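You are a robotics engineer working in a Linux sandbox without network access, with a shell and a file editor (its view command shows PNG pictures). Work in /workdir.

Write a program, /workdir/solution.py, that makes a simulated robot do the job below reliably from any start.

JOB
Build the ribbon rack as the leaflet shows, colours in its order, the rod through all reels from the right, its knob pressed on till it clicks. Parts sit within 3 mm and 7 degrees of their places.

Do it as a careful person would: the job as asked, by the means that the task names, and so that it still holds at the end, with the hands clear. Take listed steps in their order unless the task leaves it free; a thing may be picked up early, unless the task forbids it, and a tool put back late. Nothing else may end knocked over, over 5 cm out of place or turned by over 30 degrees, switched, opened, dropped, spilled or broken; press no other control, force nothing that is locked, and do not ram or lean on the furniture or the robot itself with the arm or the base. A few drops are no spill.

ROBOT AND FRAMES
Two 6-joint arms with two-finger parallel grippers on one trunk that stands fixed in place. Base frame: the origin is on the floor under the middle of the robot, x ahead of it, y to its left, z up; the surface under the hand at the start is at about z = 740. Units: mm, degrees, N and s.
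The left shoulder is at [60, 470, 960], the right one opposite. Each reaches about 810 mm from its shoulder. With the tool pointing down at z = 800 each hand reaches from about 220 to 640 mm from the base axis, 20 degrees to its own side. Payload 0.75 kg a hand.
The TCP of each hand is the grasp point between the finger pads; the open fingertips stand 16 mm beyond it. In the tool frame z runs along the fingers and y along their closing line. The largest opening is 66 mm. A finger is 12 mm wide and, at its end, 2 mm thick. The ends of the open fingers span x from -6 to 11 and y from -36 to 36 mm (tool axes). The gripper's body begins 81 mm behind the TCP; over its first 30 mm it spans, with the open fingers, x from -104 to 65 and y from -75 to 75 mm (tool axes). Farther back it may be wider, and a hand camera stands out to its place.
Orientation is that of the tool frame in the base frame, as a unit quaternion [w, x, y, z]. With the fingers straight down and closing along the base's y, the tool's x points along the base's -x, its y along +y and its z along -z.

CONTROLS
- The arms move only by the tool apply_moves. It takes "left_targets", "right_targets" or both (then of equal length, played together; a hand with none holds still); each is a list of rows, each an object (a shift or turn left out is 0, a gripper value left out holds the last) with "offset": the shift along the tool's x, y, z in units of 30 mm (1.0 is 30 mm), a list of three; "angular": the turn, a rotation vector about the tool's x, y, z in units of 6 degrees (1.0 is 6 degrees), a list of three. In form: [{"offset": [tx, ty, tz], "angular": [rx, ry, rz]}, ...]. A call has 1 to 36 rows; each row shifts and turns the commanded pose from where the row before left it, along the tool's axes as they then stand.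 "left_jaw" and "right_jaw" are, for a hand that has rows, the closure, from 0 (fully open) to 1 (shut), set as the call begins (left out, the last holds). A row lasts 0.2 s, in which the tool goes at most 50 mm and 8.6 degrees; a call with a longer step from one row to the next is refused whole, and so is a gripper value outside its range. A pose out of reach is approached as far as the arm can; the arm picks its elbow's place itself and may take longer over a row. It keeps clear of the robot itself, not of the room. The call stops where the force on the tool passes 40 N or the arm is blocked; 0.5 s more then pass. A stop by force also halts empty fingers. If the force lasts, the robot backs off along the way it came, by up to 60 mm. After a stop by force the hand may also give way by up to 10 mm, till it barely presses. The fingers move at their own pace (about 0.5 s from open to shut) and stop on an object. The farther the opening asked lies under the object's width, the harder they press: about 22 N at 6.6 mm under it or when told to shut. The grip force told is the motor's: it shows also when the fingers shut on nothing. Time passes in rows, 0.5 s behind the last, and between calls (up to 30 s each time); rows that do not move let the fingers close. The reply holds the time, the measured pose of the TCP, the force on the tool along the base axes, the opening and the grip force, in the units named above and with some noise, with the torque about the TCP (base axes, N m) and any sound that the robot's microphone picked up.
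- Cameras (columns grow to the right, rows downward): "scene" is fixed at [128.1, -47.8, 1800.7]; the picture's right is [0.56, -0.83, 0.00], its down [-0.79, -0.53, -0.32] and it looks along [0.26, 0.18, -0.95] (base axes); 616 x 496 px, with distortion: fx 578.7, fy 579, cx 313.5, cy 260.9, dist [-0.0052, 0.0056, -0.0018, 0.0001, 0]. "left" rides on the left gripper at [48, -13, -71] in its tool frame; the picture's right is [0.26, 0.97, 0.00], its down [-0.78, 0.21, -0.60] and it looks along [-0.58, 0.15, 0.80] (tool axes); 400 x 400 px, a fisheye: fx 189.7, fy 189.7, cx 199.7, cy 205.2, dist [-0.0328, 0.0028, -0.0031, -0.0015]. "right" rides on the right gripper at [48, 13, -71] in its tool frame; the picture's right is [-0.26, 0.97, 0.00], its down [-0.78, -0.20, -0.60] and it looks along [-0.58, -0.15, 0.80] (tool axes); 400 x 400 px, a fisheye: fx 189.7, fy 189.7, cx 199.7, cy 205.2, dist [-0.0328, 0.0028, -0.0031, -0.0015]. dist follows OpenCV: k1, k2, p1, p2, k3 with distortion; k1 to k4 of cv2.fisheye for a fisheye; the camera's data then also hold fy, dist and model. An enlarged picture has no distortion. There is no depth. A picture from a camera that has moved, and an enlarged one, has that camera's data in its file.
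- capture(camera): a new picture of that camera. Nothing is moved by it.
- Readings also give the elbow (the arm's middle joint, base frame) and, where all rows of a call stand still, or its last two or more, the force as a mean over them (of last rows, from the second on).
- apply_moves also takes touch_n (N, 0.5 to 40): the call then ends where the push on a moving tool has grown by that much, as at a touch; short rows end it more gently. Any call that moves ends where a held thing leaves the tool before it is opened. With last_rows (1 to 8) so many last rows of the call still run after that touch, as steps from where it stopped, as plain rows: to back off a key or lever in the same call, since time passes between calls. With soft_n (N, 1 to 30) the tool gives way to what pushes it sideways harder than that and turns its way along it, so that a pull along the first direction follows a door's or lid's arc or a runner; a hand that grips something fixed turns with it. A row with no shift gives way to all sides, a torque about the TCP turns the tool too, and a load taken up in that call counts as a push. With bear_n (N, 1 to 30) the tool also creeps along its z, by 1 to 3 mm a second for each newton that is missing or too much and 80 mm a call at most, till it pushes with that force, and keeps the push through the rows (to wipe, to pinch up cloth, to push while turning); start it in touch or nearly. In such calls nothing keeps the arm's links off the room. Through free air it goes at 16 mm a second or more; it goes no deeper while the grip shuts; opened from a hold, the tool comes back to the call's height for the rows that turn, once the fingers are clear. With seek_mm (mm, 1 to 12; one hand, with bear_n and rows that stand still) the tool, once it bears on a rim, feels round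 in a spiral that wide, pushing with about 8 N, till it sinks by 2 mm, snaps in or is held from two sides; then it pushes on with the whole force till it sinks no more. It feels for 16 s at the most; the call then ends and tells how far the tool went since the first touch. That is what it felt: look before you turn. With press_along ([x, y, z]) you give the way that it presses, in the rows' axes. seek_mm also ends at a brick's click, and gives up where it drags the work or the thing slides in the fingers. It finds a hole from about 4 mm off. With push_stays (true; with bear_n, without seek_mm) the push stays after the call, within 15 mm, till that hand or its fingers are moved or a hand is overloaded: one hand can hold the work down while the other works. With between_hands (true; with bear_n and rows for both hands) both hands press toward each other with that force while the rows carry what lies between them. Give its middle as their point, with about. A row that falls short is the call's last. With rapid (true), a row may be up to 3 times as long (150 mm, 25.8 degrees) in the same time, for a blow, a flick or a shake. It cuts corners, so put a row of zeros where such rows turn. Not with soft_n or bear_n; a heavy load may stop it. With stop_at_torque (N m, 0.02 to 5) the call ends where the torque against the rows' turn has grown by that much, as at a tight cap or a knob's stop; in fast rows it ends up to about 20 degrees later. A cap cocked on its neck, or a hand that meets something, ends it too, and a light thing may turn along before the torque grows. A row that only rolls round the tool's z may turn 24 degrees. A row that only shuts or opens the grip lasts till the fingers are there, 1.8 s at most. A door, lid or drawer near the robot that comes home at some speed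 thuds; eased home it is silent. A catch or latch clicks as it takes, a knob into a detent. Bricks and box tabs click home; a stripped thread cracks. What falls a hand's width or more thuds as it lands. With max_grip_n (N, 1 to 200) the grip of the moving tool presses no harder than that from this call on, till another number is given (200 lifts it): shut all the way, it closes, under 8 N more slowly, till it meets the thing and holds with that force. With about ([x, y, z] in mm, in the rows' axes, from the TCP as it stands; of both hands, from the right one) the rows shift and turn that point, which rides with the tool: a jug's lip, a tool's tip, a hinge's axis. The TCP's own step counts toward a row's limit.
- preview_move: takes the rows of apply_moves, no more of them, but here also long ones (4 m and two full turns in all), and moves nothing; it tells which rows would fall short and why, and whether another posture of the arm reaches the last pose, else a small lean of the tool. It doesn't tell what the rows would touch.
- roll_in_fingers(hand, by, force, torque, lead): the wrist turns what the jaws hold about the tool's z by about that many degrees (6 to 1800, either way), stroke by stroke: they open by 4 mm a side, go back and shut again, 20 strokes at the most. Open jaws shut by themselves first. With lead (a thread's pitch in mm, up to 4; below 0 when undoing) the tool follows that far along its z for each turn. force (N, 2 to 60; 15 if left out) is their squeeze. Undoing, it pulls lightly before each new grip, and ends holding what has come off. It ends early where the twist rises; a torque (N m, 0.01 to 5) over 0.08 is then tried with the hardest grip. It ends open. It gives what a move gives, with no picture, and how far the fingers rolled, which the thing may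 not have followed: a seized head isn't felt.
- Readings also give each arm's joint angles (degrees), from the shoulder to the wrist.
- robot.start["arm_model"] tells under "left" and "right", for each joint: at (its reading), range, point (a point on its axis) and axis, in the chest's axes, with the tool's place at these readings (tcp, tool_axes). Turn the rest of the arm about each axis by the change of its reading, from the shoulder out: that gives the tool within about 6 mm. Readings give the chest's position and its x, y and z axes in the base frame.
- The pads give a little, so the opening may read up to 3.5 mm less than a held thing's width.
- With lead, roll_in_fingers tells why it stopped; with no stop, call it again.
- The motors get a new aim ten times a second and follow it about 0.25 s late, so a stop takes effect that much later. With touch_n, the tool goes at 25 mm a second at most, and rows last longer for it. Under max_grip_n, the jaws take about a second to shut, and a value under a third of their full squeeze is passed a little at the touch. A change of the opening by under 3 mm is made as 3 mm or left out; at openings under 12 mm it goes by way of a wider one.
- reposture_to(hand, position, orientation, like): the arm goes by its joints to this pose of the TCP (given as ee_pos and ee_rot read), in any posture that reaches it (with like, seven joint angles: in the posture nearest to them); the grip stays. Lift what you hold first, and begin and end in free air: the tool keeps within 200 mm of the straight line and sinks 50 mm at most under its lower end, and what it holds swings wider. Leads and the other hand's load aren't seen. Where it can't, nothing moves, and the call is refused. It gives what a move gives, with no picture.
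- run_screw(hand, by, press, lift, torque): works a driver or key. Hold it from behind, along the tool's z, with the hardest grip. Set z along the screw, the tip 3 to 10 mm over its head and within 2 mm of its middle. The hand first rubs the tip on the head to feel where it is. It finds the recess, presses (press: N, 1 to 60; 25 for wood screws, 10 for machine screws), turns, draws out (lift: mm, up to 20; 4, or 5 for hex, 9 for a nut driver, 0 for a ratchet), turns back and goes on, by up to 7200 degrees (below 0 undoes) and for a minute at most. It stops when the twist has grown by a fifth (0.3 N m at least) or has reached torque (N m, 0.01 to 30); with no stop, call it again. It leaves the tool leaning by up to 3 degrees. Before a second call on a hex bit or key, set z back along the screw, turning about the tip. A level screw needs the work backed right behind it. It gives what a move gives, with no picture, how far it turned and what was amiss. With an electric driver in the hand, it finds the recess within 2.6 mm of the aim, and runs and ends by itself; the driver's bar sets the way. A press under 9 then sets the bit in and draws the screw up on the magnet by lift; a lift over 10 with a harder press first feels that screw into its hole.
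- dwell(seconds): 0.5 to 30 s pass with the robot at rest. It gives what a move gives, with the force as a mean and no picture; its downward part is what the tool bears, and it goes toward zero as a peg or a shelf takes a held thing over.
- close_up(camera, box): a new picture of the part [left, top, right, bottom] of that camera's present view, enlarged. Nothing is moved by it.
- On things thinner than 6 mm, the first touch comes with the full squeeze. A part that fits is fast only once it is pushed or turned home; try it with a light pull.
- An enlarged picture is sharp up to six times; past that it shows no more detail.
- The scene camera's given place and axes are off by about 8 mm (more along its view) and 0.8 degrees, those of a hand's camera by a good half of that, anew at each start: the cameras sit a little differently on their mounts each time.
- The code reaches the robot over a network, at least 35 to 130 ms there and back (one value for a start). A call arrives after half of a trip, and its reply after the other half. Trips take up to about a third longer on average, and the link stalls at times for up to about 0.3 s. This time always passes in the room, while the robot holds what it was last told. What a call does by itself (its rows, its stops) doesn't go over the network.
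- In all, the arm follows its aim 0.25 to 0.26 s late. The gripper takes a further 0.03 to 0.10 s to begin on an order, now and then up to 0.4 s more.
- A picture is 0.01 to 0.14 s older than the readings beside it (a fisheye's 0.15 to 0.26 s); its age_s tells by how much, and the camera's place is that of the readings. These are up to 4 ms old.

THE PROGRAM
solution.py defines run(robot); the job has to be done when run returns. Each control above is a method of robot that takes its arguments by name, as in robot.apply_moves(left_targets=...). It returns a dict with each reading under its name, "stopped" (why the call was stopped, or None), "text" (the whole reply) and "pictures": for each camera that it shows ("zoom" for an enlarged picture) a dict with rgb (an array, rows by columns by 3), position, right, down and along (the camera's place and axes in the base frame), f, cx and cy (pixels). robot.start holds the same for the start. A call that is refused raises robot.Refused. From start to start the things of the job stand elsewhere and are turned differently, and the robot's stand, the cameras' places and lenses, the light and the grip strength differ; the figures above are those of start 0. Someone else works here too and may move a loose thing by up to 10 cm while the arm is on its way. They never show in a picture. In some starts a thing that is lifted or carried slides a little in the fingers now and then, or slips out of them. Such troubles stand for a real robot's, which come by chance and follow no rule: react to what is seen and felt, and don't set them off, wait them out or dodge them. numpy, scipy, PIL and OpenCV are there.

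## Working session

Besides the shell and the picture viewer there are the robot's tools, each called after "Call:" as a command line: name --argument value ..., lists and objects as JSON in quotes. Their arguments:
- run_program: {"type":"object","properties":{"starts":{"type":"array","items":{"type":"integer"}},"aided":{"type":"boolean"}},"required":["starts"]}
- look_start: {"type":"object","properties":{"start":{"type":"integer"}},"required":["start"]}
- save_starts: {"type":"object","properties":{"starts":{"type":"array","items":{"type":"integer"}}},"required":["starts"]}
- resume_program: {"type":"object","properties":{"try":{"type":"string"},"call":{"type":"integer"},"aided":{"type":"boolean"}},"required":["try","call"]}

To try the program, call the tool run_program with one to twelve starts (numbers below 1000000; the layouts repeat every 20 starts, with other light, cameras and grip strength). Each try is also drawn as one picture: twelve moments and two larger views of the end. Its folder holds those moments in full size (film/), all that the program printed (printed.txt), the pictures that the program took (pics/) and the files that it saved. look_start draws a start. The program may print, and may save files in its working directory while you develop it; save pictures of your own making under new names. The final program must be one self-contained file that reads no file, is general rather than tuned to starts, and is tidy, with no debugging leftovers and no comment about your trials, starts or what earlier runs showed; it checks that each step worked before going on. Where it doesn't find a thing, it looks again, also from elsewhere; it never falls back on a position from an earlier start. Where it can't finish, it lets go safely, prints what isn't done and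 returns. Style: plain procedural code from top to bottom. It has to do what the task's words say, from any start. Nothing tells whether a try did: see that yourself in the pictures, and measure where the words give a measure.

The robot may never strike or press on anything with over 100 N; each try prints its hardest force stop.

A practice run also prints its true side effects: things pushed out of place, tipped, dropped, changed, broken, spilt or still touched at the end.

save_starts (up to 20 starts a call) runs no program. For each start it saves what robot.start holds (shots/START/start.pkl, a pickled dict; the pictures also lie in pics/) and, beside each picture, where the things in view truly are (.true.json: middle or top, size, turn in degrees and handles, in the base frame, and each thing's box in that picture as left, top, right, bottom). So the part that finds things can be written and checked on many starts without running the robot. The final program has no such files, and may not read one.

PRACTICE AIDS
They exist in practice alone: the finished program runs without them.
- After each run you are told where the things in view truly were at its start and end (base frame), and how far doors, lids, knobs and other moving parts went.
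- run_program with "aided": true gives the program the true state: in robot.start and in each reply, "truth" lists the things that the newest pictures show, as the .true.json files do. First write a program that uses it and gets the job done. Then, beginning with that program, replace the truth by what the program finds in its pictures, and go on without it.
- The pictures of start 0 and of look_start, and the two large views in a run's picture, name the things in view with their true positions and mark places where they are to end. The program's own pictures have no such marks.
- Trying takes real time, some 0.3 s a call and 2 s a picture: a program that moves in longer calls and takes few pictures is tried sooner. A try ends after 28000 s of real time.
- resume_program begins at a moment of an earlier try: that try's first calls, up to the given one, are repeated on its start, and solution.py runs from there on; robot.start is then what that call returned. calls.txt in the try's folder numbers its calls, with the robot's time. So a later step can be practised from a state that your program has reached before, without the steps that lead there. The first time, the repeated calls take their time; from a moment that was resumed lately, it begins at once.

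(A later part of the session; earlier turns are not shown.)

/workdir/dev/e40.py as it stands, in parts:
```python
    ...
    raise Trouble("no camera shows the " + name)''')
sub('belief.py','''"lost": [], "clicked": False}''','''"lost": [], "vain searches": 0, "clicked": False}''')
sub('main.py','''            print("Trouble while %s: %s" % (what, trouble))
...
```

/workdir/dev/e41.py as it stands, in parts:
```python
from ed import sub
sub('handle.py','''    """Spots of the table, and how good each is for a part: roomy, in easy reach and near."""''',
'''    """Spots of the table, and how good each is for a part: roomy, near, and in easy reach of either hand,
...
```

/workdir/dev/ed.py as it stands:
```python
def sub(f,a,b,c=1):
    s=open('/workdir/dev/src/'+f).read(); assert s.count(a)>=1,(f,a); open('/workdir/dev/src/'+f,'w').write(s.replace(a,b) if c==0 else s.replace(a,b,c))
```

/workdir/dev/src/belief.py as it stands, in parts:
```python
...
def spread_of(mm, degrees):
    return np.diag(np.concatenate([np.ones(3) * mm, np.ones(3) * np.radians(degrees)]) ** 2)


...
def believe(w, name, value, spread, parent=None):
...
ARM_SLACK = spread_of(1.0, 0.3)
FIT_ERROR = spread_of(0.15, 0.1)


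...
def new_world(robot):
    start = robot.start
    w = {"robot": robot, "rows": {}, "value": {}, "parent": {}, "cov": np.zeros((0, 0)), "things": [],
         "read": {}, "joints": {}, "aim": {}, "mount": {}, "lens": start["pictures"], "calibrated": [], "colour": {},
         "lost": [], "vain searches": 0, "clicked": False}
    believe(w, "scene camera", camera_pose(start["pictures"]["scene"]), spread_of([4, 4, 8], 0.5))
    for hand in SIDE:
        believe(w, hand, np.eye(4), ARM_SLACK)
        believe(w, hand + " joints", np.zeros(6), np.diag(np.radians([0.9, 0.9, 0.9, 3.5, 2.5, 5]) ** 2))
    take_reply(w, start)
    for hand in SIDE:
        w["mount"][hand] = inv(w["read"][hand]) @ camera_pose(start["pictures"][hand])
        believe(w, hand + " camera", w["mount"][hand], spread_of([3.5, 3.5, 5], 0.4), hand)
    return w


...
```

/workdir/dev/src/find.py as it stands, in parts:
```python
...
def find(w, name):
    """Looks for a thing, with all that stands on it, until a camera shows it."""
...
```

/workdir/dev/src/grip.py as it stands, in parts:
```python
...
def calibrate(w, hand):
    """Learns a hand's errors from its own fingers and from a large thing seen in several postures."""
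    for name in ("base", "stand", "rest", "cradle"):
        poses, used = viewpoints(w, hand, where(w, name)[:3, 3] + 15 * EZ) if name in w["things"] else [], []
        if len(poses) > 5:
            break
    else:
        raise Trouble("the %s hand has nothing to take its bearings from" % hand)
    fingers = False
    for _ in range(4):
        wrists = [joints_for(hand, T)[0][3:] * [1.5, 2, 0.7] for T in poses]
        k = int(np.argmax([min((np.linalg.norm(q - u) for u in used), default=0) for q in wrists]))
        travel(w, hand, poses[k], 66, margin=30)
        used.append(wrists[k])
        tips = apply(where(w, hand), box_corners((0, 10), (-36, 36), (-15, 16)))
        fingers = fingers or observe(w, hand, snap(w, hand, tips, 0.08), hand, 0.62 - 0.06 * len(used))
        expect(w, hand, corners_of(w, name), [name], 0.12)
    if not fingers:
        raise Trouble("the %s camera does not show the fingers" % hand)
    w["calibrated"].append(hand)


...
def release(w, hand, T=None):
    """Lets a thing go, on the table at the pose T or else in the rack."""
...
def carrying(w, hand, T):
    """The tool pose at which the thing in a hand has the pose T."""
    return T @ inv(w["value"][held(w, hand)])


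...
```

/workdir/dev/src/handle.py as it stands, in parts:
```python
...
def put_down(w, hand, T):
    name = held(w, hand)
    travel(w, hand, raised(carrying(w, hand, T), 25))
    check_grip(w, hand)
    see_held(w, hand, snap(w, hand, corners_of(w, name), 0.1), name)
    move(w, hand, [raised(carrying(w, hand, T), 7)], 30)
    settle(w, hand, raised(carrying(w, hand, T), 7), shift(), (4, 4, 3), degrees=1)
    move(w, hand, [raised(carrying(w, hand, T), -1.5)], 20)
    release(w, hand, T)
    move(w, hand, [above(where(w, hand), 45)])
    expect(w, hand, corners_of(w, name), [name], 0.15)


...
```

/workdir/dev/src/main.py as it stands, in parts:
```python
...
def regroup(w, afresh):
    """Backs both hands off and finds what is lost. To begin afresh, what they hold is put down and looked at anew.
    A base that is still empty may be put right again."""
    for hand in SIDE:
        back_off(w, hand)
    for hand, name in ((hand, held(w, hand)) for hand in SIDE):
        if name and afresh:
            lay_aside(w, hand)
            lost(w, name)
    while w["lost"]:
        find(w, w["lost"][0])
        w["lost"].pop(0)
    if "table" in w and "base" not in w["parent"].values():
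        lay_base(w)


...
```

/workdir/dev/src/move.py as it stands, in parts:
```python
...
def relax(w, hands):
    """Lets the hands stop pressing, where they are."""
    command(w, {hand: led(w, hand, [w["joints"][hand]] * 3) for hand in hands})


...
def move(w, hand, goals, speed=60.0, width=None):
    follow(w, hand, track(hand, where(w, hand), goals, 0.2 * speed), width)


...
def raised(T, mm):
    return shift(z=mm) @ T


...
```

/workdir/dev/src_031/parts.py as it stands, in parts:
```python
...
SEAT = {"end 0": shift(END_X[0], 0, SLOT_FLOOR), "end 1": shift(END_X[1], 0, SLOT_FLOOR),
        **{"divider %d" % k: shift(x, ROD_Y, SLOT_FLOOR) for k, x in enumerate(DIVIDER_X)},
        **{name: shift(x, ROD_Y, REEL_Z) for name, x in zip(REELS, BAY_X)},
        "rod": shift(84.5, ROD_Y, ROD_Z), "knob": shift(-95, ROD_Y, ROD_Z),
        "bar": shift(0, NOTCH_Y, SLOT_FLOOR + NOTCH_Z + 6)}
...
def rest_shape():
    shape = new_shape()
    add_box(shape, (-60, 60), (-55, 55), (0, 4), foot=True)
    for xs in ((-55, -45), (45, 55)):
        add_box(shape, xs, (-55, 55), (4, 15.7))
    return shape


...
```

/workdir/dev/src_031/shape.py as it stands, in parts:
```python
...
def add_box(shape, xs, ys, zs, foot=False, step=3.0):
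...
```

```bash
cd /workdir/runs; for d in 0[12]*_start* 030_*; do [ -f $d/log.txt ] || continue; if ! grep -q INJECT $d/log.txt && ! grep -q RESUMED $d/log.txt; then echo "$d $(grep -c 'STEP' $d/log.txt) $(grep -h 'PRINT.*slipped' $d/log.txt | sed 's/.*: the //; s/ has slipped.*//' | tr '\n' ',')"; fi; done | awk '{ if (NF>2) print; else n++ } END {print n " without"}'; cat /workdir/dev/src/room.py /workdir/dev/src/move.py
```

```text
022_start14 23 end 0,bar,
022_start4 35 reel 0,
022_start5 19 base,
022_start6 32 rod,
023_start1 21 divider 0,bar,bar,
023_start17 20 reel 4,
026_start26 20 base,
026_start27 10 divider 0,
026_start36 12 divider 2,
027_start53 20 divider 1,
027_start58 19 base,
028_start71 13 base,
029_start71 20 base,
030_start111 22 end 1,rod,rod,
82 without


# ---------------------------------------------------------------- keeping clear of things

def hull_of(corners, step=3.5):
    """A convex body: its planes, points along its edges, and the middle and half size of its box."""
    hull = ConvexHull(corners)
    skin = [corners[hull.vertices]]
    for face, others in enumerate(hull.neighbors):
        for other in others:
            if other > face and hull.equations[face, :3] @ hull.equations[other, :3] < 0.9999:
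                a, b = corners[np.intersect1d(hull.simplices[face], hull.simplices[other])]
                skin.append(np.linspace(a, b, int(np.linalg.norm(b - a) / step) + 2)[1:-1])
    centre = (corners.min(axis=0) + corners.max(axis=0)) / 2
    return {"planes": np.unique(hull.equations.round(5), axis=0), "skin": np.vstack(skin), "centre": centre,
            "half": corners.max(axis=0) - centre}


BODIES = {kind: hull_of(shape["corners"]) for kind, shape in SHAPES.items()}
BODIES["base"] = hull_of(box_corners((-100, 100), (-58, 58), (0, BASE_TOP)))
FINGERS = [hull_of(corners) for corners in np.split(finger_shape(0)["corners"], 4)]
WRIST = [hull_of(box_corners(*sides)) for sides in (
    ((-28, 28), (-76, 76), (-108, -76)), ((28, 66), (-27, 27), (-92, -61)),
    ((-106, -28), (-25, 25), (-142, -81)), ((-38, 38), (-38, 38), (-225, -108)))]
SIGHT = hull_of(np.vstack([box_corners([48], (-13, 13), [-71]), box_corners((0, 100), (-30, 30), [60])]), 10)
ROBOT = [(hull_of(box_corners((0, 182), (-620, 620), (780, 836)), 10), np.eye(4))] + [
    (hull_of(np.vstack([ring(x, 0, 0, 85, 8) for x in (-20, 130)]), 10), shift(*at) @ turn(EY, 90)) for at in SHOULDER.values()]


def body_of(name):
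    return BODIES[kind_of(name)]


def middle_of(w, name):
    return apply(where(w, name), body_of(name)["centre"])


def gripper(T, width):
    """The bodies of a gripper, each with its pose."""
    return [(b, T @ shift(y=np.sign(b["centre"][1]) * width / 2)) for b in FINGERS] + [(b, T) for b in WRIST]


def held(w, hand):
    return next((name for name in w["things"] if w["parent"][name] == hand), None)


def load_of(w, hand, T, width=None):
    """The bodies that move with a hand."""
    name = held(w, hand)
    bodies = gripper(T, opening(w, hand) if width is None else width)
    return bodies + [(body_of(name), T @ w["value"][name])] if name else bodies


def standing(w, but=()):
    """The bodies of the robot's platform and of the things that no hand holds."""
    return ROBOT + [(body_of(name), where(w, name)) for name in w["things"] if name not in but and w["parent"][name] not in SIDE]


def other_hand(hand):
    return "right" if hand == "left" else "left"


def in_the_way(w, hand, but=()):
    other = other_hand(hand)
    return standing(w, but) + load_of(w, other, where(w, other))


def gap(movers, others, enough=30.0):
    """About the least distance between two sets of bodies; below 0 where they overlap."""
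    if not others:
        return enough
    centres = np.array([apply(T, body["centre"]) for body, T in others])
    halves = np.array([np.abs(T[:3, :3]) @ body["half"] for body, T in others])
    for a, A in movers:
        apart = (np.abs(centres - apply(A, a["centre"])) - halves - np.abs(A[:3, :3]) @ a["half"]).max(axis=1)
        for k in np.flatnonzero(apart < enough):
            b, B = others[k]
            T = inv(B) @ A
            depths = apply(T, a["skin"]) @ b["planes"][:, :3].T + b["planes"][:, 3]
            if depths.min(axis=0).max() < enough:
                back = apply(inv(T), b["skin"]) @ a["planes"][:, :3].T + a["planes"][:, 3]
                enough = min(enough, depths.max(axis=1).min(), back.max(axis=1).min())
    return enough


def over_table(movers):
    return min((body["skin"] @ T[2, :3]).min() + T[2, 3] for body, T in movers) - TABLE


# ---------------------------------------------------------------- moving
# The joints sag under their load and stick until the command leads them by their friction, so
# each command carries that lead.

class Trouble(Exception):
    """A step did not go as planned."""


def lead_of(hand, q):
    """The lead (radians) that each joint needs against its load, and against its friction."""
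    T, points, axes = chain(hand, q)
    weights = [(2, (points[1] + points[2]) / 2, 7.8), (4, (points[2] + points[3]) / 2, 7.8),
               (6, points[3] + 80 * T[:3, 2], 6.9)]
    load = sum(np.sum(np.cross(at - points, -EZ * newtons) * axes, axis=1) * (np.arange(6) < last)
               for last, at, newtons in weights) / 1000
    sag = -load * [0, 0.162, 0.14, 0.8, 0.45, 0]
    friction = np.array([0.06, 0.1, 0.1, 0.16, 0.16, 0.16]) + np.abs(load) * [0, 0.095, 0.11, 0, 0, 0]
    return np.radians(sag), np.radians(friction)


def reading_for(w, hand, T):
    """The joint readings at which the tool truly has the pose T."""
    return joints_for(hand, T @ inv(w["value"][hand]))[0] - w["value"][hand + " joints"]


def room_at(hand, T):
    """How many mm of reach are left at a tool pose; below 0 where it is out of reach."""
    q, left = joints_for(hand, T)
    inside = np.degrees(np.minimum(q - JOINT_RANGE[:, 0], JOINT_RANGE[:, 1] - q)) - [6, 3, 8, 8, 6, 12]
    return min(left - 3, 3 * inside[[0, 1, 3, 4, 5]].min(), 3 * (np.degrees(q[4]) - 15), 3 * (168 - np.degrees(q[2])))


def rows_through(w, hand, aims):
    rows = []
    for T in aims:
        d = six(inv(w["aim"][hand]) @ T)
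        n = int(max(np.linalg.norm(d[:3]) / 48, np.degrees(np.linalg.norm(d[3:])) / 8.3)) + 1
        start = w["aim"][hand]
        for k in range(1, n + 1):
            step = six(inv(w["aim"][hand]) @ start @ small(d * k / n))
            rows.append({"offset": (step[:3] / 30).tolist(), "angular": (np.degrees(step[3:]) / 6).tolist()})
            w["aim"][hand] = w["aim"][hand] @ small(step)
    return rows


def anchor(w, hand):
    """Commands the pose that the hand has, so that the commanded pose is known again."""
    q = w["joints"][hand] + lead_of(hand, w["joints"][hand])[0]
    T = chain(hand, q)[0]
    try:
        take_reply(w, w["robot"].reposture_to(hand=hand, position=T[:3, 3].tolist(), orientation=to_quat(T[:3, :3]),
                                              like=w["reply"][hand + "_joint angles"]))
    except w["robot"].Refused:
        T = w["read"][hand]
    w["aim"][hand] = T


def command(w, joints, **options):
    """Plays lists of commanded joint angles, one list for each hand that moves."""
    rows = {hand: rows_through(w, hand, [chain(hand, q)[0] for q in qs]) for hand, qs in joints.items()}
    count = max(len(r) for r in rows.values())
    for first in range(0, count, 36):
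        targets = {hand + "_targets": (r + [{"offset": [0, 0, 0]}] * count)[first:min(first + 36, count)]
                   for hand, r in rows.items()}
        take_reply(w, w["robot"].apply_moves(**targets, **options))
        why = w["reply"]["stopped"]
        if why:
            for hand in joints:
                anchor(w, hand)
            raise Trouble(why)


def commanded(w, hand):
    return joints_for(hand, w["aim"][hand])[0]


def led(w, hand, path):
    """Commands that take the joints along a path of readings."""
    last, result = w["joints"][hand], []
    sag, friction = lead_of(hand, last)
    strain = np.clip((commanded(w, hand) - last - sag) / friction, -1, 1)
    for q in path:
        sag, friction = lead_of(hand, q)
        strain = np.clip(strain + (q - last) / np.radians(0.06), -1, 1)
        result.append(q + sag + strain * friction)
        last = q
    return result


def relax(w, hands):
    """Lets the hands stop pressing, where they are."""
    command(w, {hand: led(w, hand, [w["joints"][hand]] * 3) for hand in hands})


def glide(hand, start, goal, stride):
    """Tool poses from one to another. In a wide swing the wrist goes straight and its joints turn evenly."""
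    qa, qb = joints_for(hand, start)[0], joints_for(hand, goal)[0]
    twist = rotvec(start[:3, :3].T @ goal[:3, :3])
    swing = max(np.abs(qb - qa)[3:].max(), np.linalg.norm(twist))
    n = int(max(np.linalg.norm(goal[:3, 3] - start[:3, 3]) / stride, np.degrees(swing) / 7.5)) + 1
    poses = []
    for s in np.arange(1, n + 1) / n:
        T = pose(start[:3, 3] + s * (goal[:3, 3] - start[:3, 3]), start[:3, :3] @ rot(s * twist))
        if swing > 0.8:
            T[:3, :3] = chain(hand, qa + s * (qb - qa))[0][:3, :3]
            T[:2, 3] += HAND * (T[:2, 2] - start[:2, 2] - s * (goal[:2, 2] - start[:2, 2]))
        poses.append(T)
    return poses


def track(hand, start, goals, stride):
    """Tool poses, one a row, through the goals, with a pause at each."""
    poses = []
    for goal in goals:
        poses += glide(hand, poses[-1] if poses else start, goal, stride) + [goal]
    return poses


def jaw_option(hand, width):
    return {} if width is None else {hand + "_jaw": float(np.clip(1 - width / 66, 0, 1))}


def follow(w, hand, poses, width=None):
    if min(room_at(hand, T) for T in poses) < min(-4, room_at(hand, where(w, hand))):
        raise Trouble("a place is out of the %s hand's reach" % hand)
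    command(w, {hand: led(w, hand, [reading_for(w, hand, T) for T in poses])}, **jaw_option(hand, width))


def move(w, hand, goals, speed=60.0, width=None):
    follow(w, hand, track(hand, where(w, hand), goals, 0.2 * speed), width)


def set_jaw(w, hand, width):
    command(w, {hand: [commanded(w, hand)] * 4}, **jaw_option(hand, width))


def raised(T, mm):
    return shift(z=mm) @ T


def drawn_in(hand, T):
    """The pose, moved level towards the shoulder as far as its reach asks for."""
    inward = unit((SHOULDER[hand] - T[:3, 3] + HAND * T[:3, 2]) * [1, 1, 0])
    while -150 < joints_for(hand, T)[1] < 8:
        T = pose(2 * inward) @ T
    return T


def lifted(hand, T, mm):
    """The pose raised by so many mm, or by as many as the arm allows."""
    poses = (drawn_in(hand, raised(T, z)) for z in np.linspace(mm, 0, 12))
    return next((U for U in poses if room_at(hand, U) > 0), T)


def travel(w, hand, goal, width=None, margin=16.0):
    """Goes to a pose in free air, no higher than the things on the way ask for."""
    start, others = where(w, hand), in_the_way(w, hand)
    wide = max(opening(w, hand), width or 0)

    def free(T):
        bodies = load_of(w, hand, T, wide)
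        return min(gap(bodies, others, margin), over_table(bodies))

    limits, best = (free(start) - 1.5, free(goal) - 1.5), (-np.inf, None)
    for rise in (0, 12, 25, 40, 55, 70, 90, 115, 145):
        level = max(start[2, 3], goal[2, 3]) + rise
        vias = [lifted(hand, T, level - T[2, 3]) for T in (start, goal)]
        poses = track(hand, start, [T for T, end in zip(vias, (start, goal)) if T[2, 3] > end[2, 3] + 1] + [goal], 30)
        worst = min(room_at(hand, T) for T in poses) - min(0, room_at(hand, start))
        for a, b in zip([start] + poses, poses):
            for T in glide(hand, a, b, 10):
                need = min(limit + 0.5 * np.linalg.norm(T[:2, 3] - end[:2, 3]) for limit, end in zip(limits, (start, goal)))
                worst = min(worst, free(T) - min(need, margin - 1))
            if worst < best[0]:
                break
        if worst > best[0]:
            best = (worst, poses)
        if worst >= 0:
            break
    if best[0] < -8:
        raise Trouble("the %s hand has no free way" % hand)
    follow(w, hand, best[1], width)


def miss(w, hand, goal, point):
    """How far a point of the tool is from where it is at the goal (mm), and the turn left (radians)."""
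    here = where(w, hand)
    return apply(goal, point) - apply(here, point), rotvec(goal[:3, :3] @ here[:3, :3].T)


def settle(w, hand, goal, frame, limits, point=PINCH, degrees=1.2, tries=8):
    """Works a point of the tool to within limits (mm along a frame's axes) of its goal, in small steps
    of as few joints as will do. The wrist, which moves in jumps, is left alone while it can be."""
    scale = frame[:3, :3].T / np.array(limits, float)[:, None]
    for left in range(tries, -1, -1):
        off, twist = miss(w, hand, goal, point)
        turned = np.degrees(np.linalg.norm(twist)) > degrees
        if np.abs(scale @ off).max() < 1 and not turned:
            return True
        if not left or np.linalg.norm(w["reply"][hand + "_force"]) > 24:
            return False
        q = w["joints"][hand]
        T, points, axes = chain(hand, q)
        levers = np.cross(axes, apply(T, point) - points)
        step = np.zeros(6)
        if turned:
            step = reading_for(w, hand, goal) - q
            step[np.abs(step) < np.radians([0.04, 0.1, 0.1, 0.25, 0.25, 0.25])] = 0
        else:
            for group in ([0], [2], [0, 2], [1], [0, 1], [1, 2], [0, 1, 2]):
                A = scale @ levers[group].T
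                amounts = np.linalg.solve(A.T @ A + 2e3 * np.eye(len(group)), A.T @ scale @ off)
                if np.abs(scale @ off - A @ amounts).max() < 0.7 or len(group) == 3:
                    step[group] = amounts
                    break
        sag, friction = lead_of(hand, q)
        aim, way = commanded(w, hand), np.sign(step)
        strain = np.maximum(way * (aim - q - sag), 0.7 * friction)
        command(w, {hand: [np.where(way != 0, q + sag + way * strain + 0.75 * step, aim)] * 2})
```

```bash
cd /workdir/dev; python3 - <<'E'
from ed import sub
sub('parts.py','''    add_box(shape, (-60, 60), (-55, 55), (0, 4), foot=True)
    for xs in ((-55, -45), (45, 55)):
        add_box(shape, xs, (-55, 55), (4, 15.7))''','''    add_box(shape, (-59.7, 59.7), (-55, 55), (0, 5.4), foot=True)
    for xs in ((-55, -45), (45, 55)):
        add_box(shape, xs, (-55, 55), (5.4, 16))''')
sub('belief.py','''FIT_ERROR = spread_of(0.15, 0.1)
''','''JOINT_ERRORS = np.diag(np.radians([0.9, 0.9, 0.9, 3.5, 2.5, 5]) ** 2)
FIT_ERROR = spread_of(0.15, 0.1)
''')
sub('belief.py','np.zeros(6), np.diag(np.radians([0.9, 0.9, 0.9, 3.5, 2.5, 5]) ** 2))','np.zeros(6), JOINT_ERRORS)')
sub('grip.py','''    fingers = False
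    for _ in range(4):''','''    believe(w, hand + " joints", np.zeros(6), JOINT_ERRORS)
    fingers = False
    for _ in range(4):''')
sub('main.py','''        find(w, w["lost"][0])
        w["lost"].pop(0)
''','''        name = min(w["lost"], key=lambda name: name in SEAT)
        find(w, name)
        w["lost"].remove(name)
''')
sub('handle.py','''    move(w, hand, [raised(carrying(w, hand, T), -1.5)], 20)
    release(w, hand, T)''','''    move(w, hand, [raised(carrying(w, hand, T), -1.5)], 20)
    relax(w, [hand])
    release(w, hand, T)''')
E
cat src/site.py; ./b.sh debug; python3 lint.py; python3 smoke.py | tail -3
```

```text
# ---------------------------------------------------------------- a place to build in

# The poses that a hand has to reach over the rack, each with others that would do instead.
RACK_WORK = [("left", [grip_at((x, 0, z), 90, tilt) for tilt in (33, 50)]) for x in END_X for z in (72, 120)]
RACK_WORK += [("left", [shift(x, ROD_Y, 122) @ turn(EX, roll) @ grip_at((0, 0, 0), 0, tilt) for roll in (15, 30)])
              for x, tilt in ((62, 15), (0, 10), (-62, 0))]
RACK_WORK += [("right", [shift(x, ROD_Y, 65) @ turn(EX, roll) @ grip_at((0, 0, 0), 180, 25) for roll in (0, -20)]) for x in (95, 300)]
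RACK_WORK += [("left", [grip_at((-110, ROD_Y, 80), 180, -50)]), ("right", [grip_at((0, NOTCH_Y, 120), 180, 20)])]


def flat_pose(x, y, yaw):
    return shift(x, y, TABLE) @ turn(EZ, yaw)


def choose_site(w):
    """A pose for the base where both hands can work on it, clear of the small parts if that can be had."""
    now = where(w, "base")
    grid = np.array([(now[0, 3], now[1, 3], yaw_of(now))] + [
        (x, y, yaw) for x in range(270, 500, 10) for y in range(-140, 150, 10) for yaw in range(-135, -65, 5)])
    c, s = np.cos(np.radians(grid[:, 2:])), np.sin(np.radians(grid[:, 2:]))

    def placed(points):
        points = np.asarray(points, float)
        return np.stack([grid[:, :1] + c * points[:, 0] - s * points[:, 1],
                         grid[:, 1:2] + s * points[:, 0] + c * points[:, 1], TABLE + points[:, 2] + 0 * c], axis=2)

    def distance(name, xs, ys):
        points = apply(where(w, name), body_of(name)["skin"][::3])
        dx, dy = points[:, 0] - grid[:, :1], points[:, 1] - grid[:, 1:2]
        x, y = c * dx + s * dy, c * dy - s * dx
        return np.maximum(np.maximum(xs[0] - x, x - xs[1]), np.maximum(ys[0] - y, y - ys[1])).min(axis=1)

    def least(rooms):
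        return np.min([np.max([np.minimum(room, most) for room, most in zip(ways, (28, 9))], axis=0) for ways in rooms], axis=0)

    room = least([ARM_REACH - np.linalg.norm(placed([apply(T, -HAND * EZ) for T in poses]) - SHOULDER[hand], axis=2).T
                  for hand, poses in RACK_WORK])
    free = np.min([distance(name, (-100, 100), (-58, 58)) for name in ("stand", "cradle", "rest", "rod", "leaflet")], axis=0)
    loose = {name: distance(name, (-100, 100), (-58, 58)) < 20 for name in ("knob", "bar")}
    inside = map_at(w["table"], placed(level_frame((-100, 100), (-58, 58), 0))).min(axis=1)
    lever = np.abs((grid[:, :2] - SHOULDER["left"][:2]) * np.hstack([s, -c])).sum(axis=1)
    score = 0.5 * np.minimum(free, 30) - 4 * np.maximum(15 - free, 0) - 20 * np.maximum(10 - free, 0) - 10 * loose["knob"] - 14 * loose["bar"]
    score -= 30 * (inside == 0) + 0.15 * np.maximum(lever - 480, 0) + 0.01 * np.linalg.norm(grid[:, :2] - now[:2, 3], axis=1)
    score[0] += 10 + 10 * loose["knob"][0] + 14 * loose["bar"][0]
    worth, best = lambda room: room - 3 * np.maximum(9 - room, 0), (-np.inf, 0)
    for k in np.argsort(-score - worth(room)):
        if score[k] + worth(room[k]) < best[0]:
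            break
        left = least([[leeway(hand, flat_pose(*grid[k]) @ T) for T in poses] for hand, poses in RACK_WORK])
        best = max(best, (score[k] + worth(left), k))
    return flat_pose(*grid[best[1]])


def remaining(T, site):
    return np.linalg.norm(T[:2, 3] - site[:2, 3]) + abs(wrap(yaw_of(T) - yaw_of(site)))


def base_way(w, hand, grip, site, others):
    """The poses through which a grip slides the base as near to its site as it can."""
    now = where(w, "base")
    start, end = np.array([*now[:2, 3], yaw_of(now)]), np.array([*site[:2, 3], yaw_of(site)])
    end[2] = start[2] + wrap(end[2] - start[2])
    spins = (0, -360 * np.sign(end[2] - start[2])) if abs(end[2] - start[2]) > 120 else (0,)
    asides = sorted(((dx, dy) for dx in (0, -30, 30, -60, 60) for dy in (0, -35, 35, -70, -105)), key=np.linalg.norm)
    ways = [[end]] + [[(*end[:2] + aside, start[2]), (*end[:2] + aside, end[2] + spin), end + (0, 0, spin)]
                      for aside in asides for spin in spins]
    near, best = min(gap([(BODIES["base"], T)], others, 13) - 1 for T in (now, site)), [now]
    for way in ways:
        stops, poses = np.array([start] + way), []
        for a, b in zip(stops, stops[1:]):
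            n = int(max(np.linalg.norm(b[:2] - a[:2]) / 10, abs(b[2] - a[2]) / 5)) + 1
            poses += [flat_pose(*(a + (b - a) * k / n)) for k in range(1, n + 1)]
        for k, T in enumerate(poses):
            if room_at(hand, T @ grip) < 4 or gap([(BODIES["base"], T)] + gripper(T @ grip, 42), others, 13) < near:
                break
            if remaining(T, site) < remaining(best[-1], site):
                best = poses[:k + 1]
        if remaining(best[-1], site) < 1:
            break
    return best


def plan_base_move(w, site, but=()):
    """How far from the site the base is left, the hand, its grip across a pair of ribs, and the way."""
    now, others, plans = where(w, "base"), standing(w, ("base",) + but), []
    for x in (0, 31, -31, 62, -62):
        for tilt in (10, 20, 0, -10, 30, -20, 38, -30):
            for hand in SIDE:
                for yaw in (0, 180):
                    height = BASE_TOP + 5.2 * abs(np.sin(np.radians(tilt)))
                    grip = shift(x, ROD_Y, height) @ tool_turn(yaw, tilt) @ shift(-PINCH[0], 0, -16)
                    if min(room_at(hand, raised(now @ grip, z)) for z in (0, 45)) > 8 and gap(gripper(now @ grip, 58), others) > 10:
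                        poses = base_way(w, hand, grip, site, others)
                        plans.append((remaining(poses[-1], site), hand, grip, poses))
                        if plans[-1][0] < 1:
                            return plans[-1]
        if len(plans) > 5:
            break
    return min(plans, key=lambda plan: plan[0], default=(np.inf, None, None, None))


def slide_base(w, hand, grip, poses):
    """The base is too heavy to be carried far out, so the hand only takes some of its weight."""
    grasp(w, hand, "base", raised(grip, -0.5), (3, 2, 1))
    grip = inv(w["value"]["base"])
    follow(w, hand, [raised(T, 8) @ grip for T in [where(w, "base")] + poses + poses[-1:]])
    check_grip(w, hand)
    reached = flat_pose(*where(w, "base")[:2, 3], yaw_of(where(w, "base")))
    move(w, hand, [reached @ grip], 30)
    release(w, hand, reached)
    move(w, hand, [lifted(hand, where(w, hand), 70)], 100, 66)
    expect(w, hand, corners_of(w, "base"), ["base"], 0.12)


def lay_base(w):
    """Brings the base to where both hands reach it, with its front towards the robot."""
    for _ in range(10):
        site = choose_site(w)
        far = remaining(where(w, "base"), site)
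        if far < 9:
            return
        left, hand, grip, poses = plan_base_move(w, site)
        if left > max(far / 3, 10):
            left, hand, grip, poses = plan_base_move(w, site, ("knob", "bar"))
        if left > far - 5:
            print("No hand can bring the base to a better place.")
            return
        swept = [(BODIES["base"], T) for T in poses[::3] + [poses[-1], site]]
        in_way = [name for name in SEAT if w["parent"][name] in SIDE]
        in_way += [name for name in ("knob", "bar") if gap([(body_of(name), where(w, name))], swept) < 10]
        if in_way:
            shift_part(w, in_way[0], swept)
        elif ready(w, hand):
            slide_base(w, hand, grip, poses)
    raise Trouble("the base did not get to its place")
shadows run in load_world
unused globals ['_stepwrap', '_truth', 'load_world', 'seat_plate', 'seat_reel', 'z']
smoke ok
```

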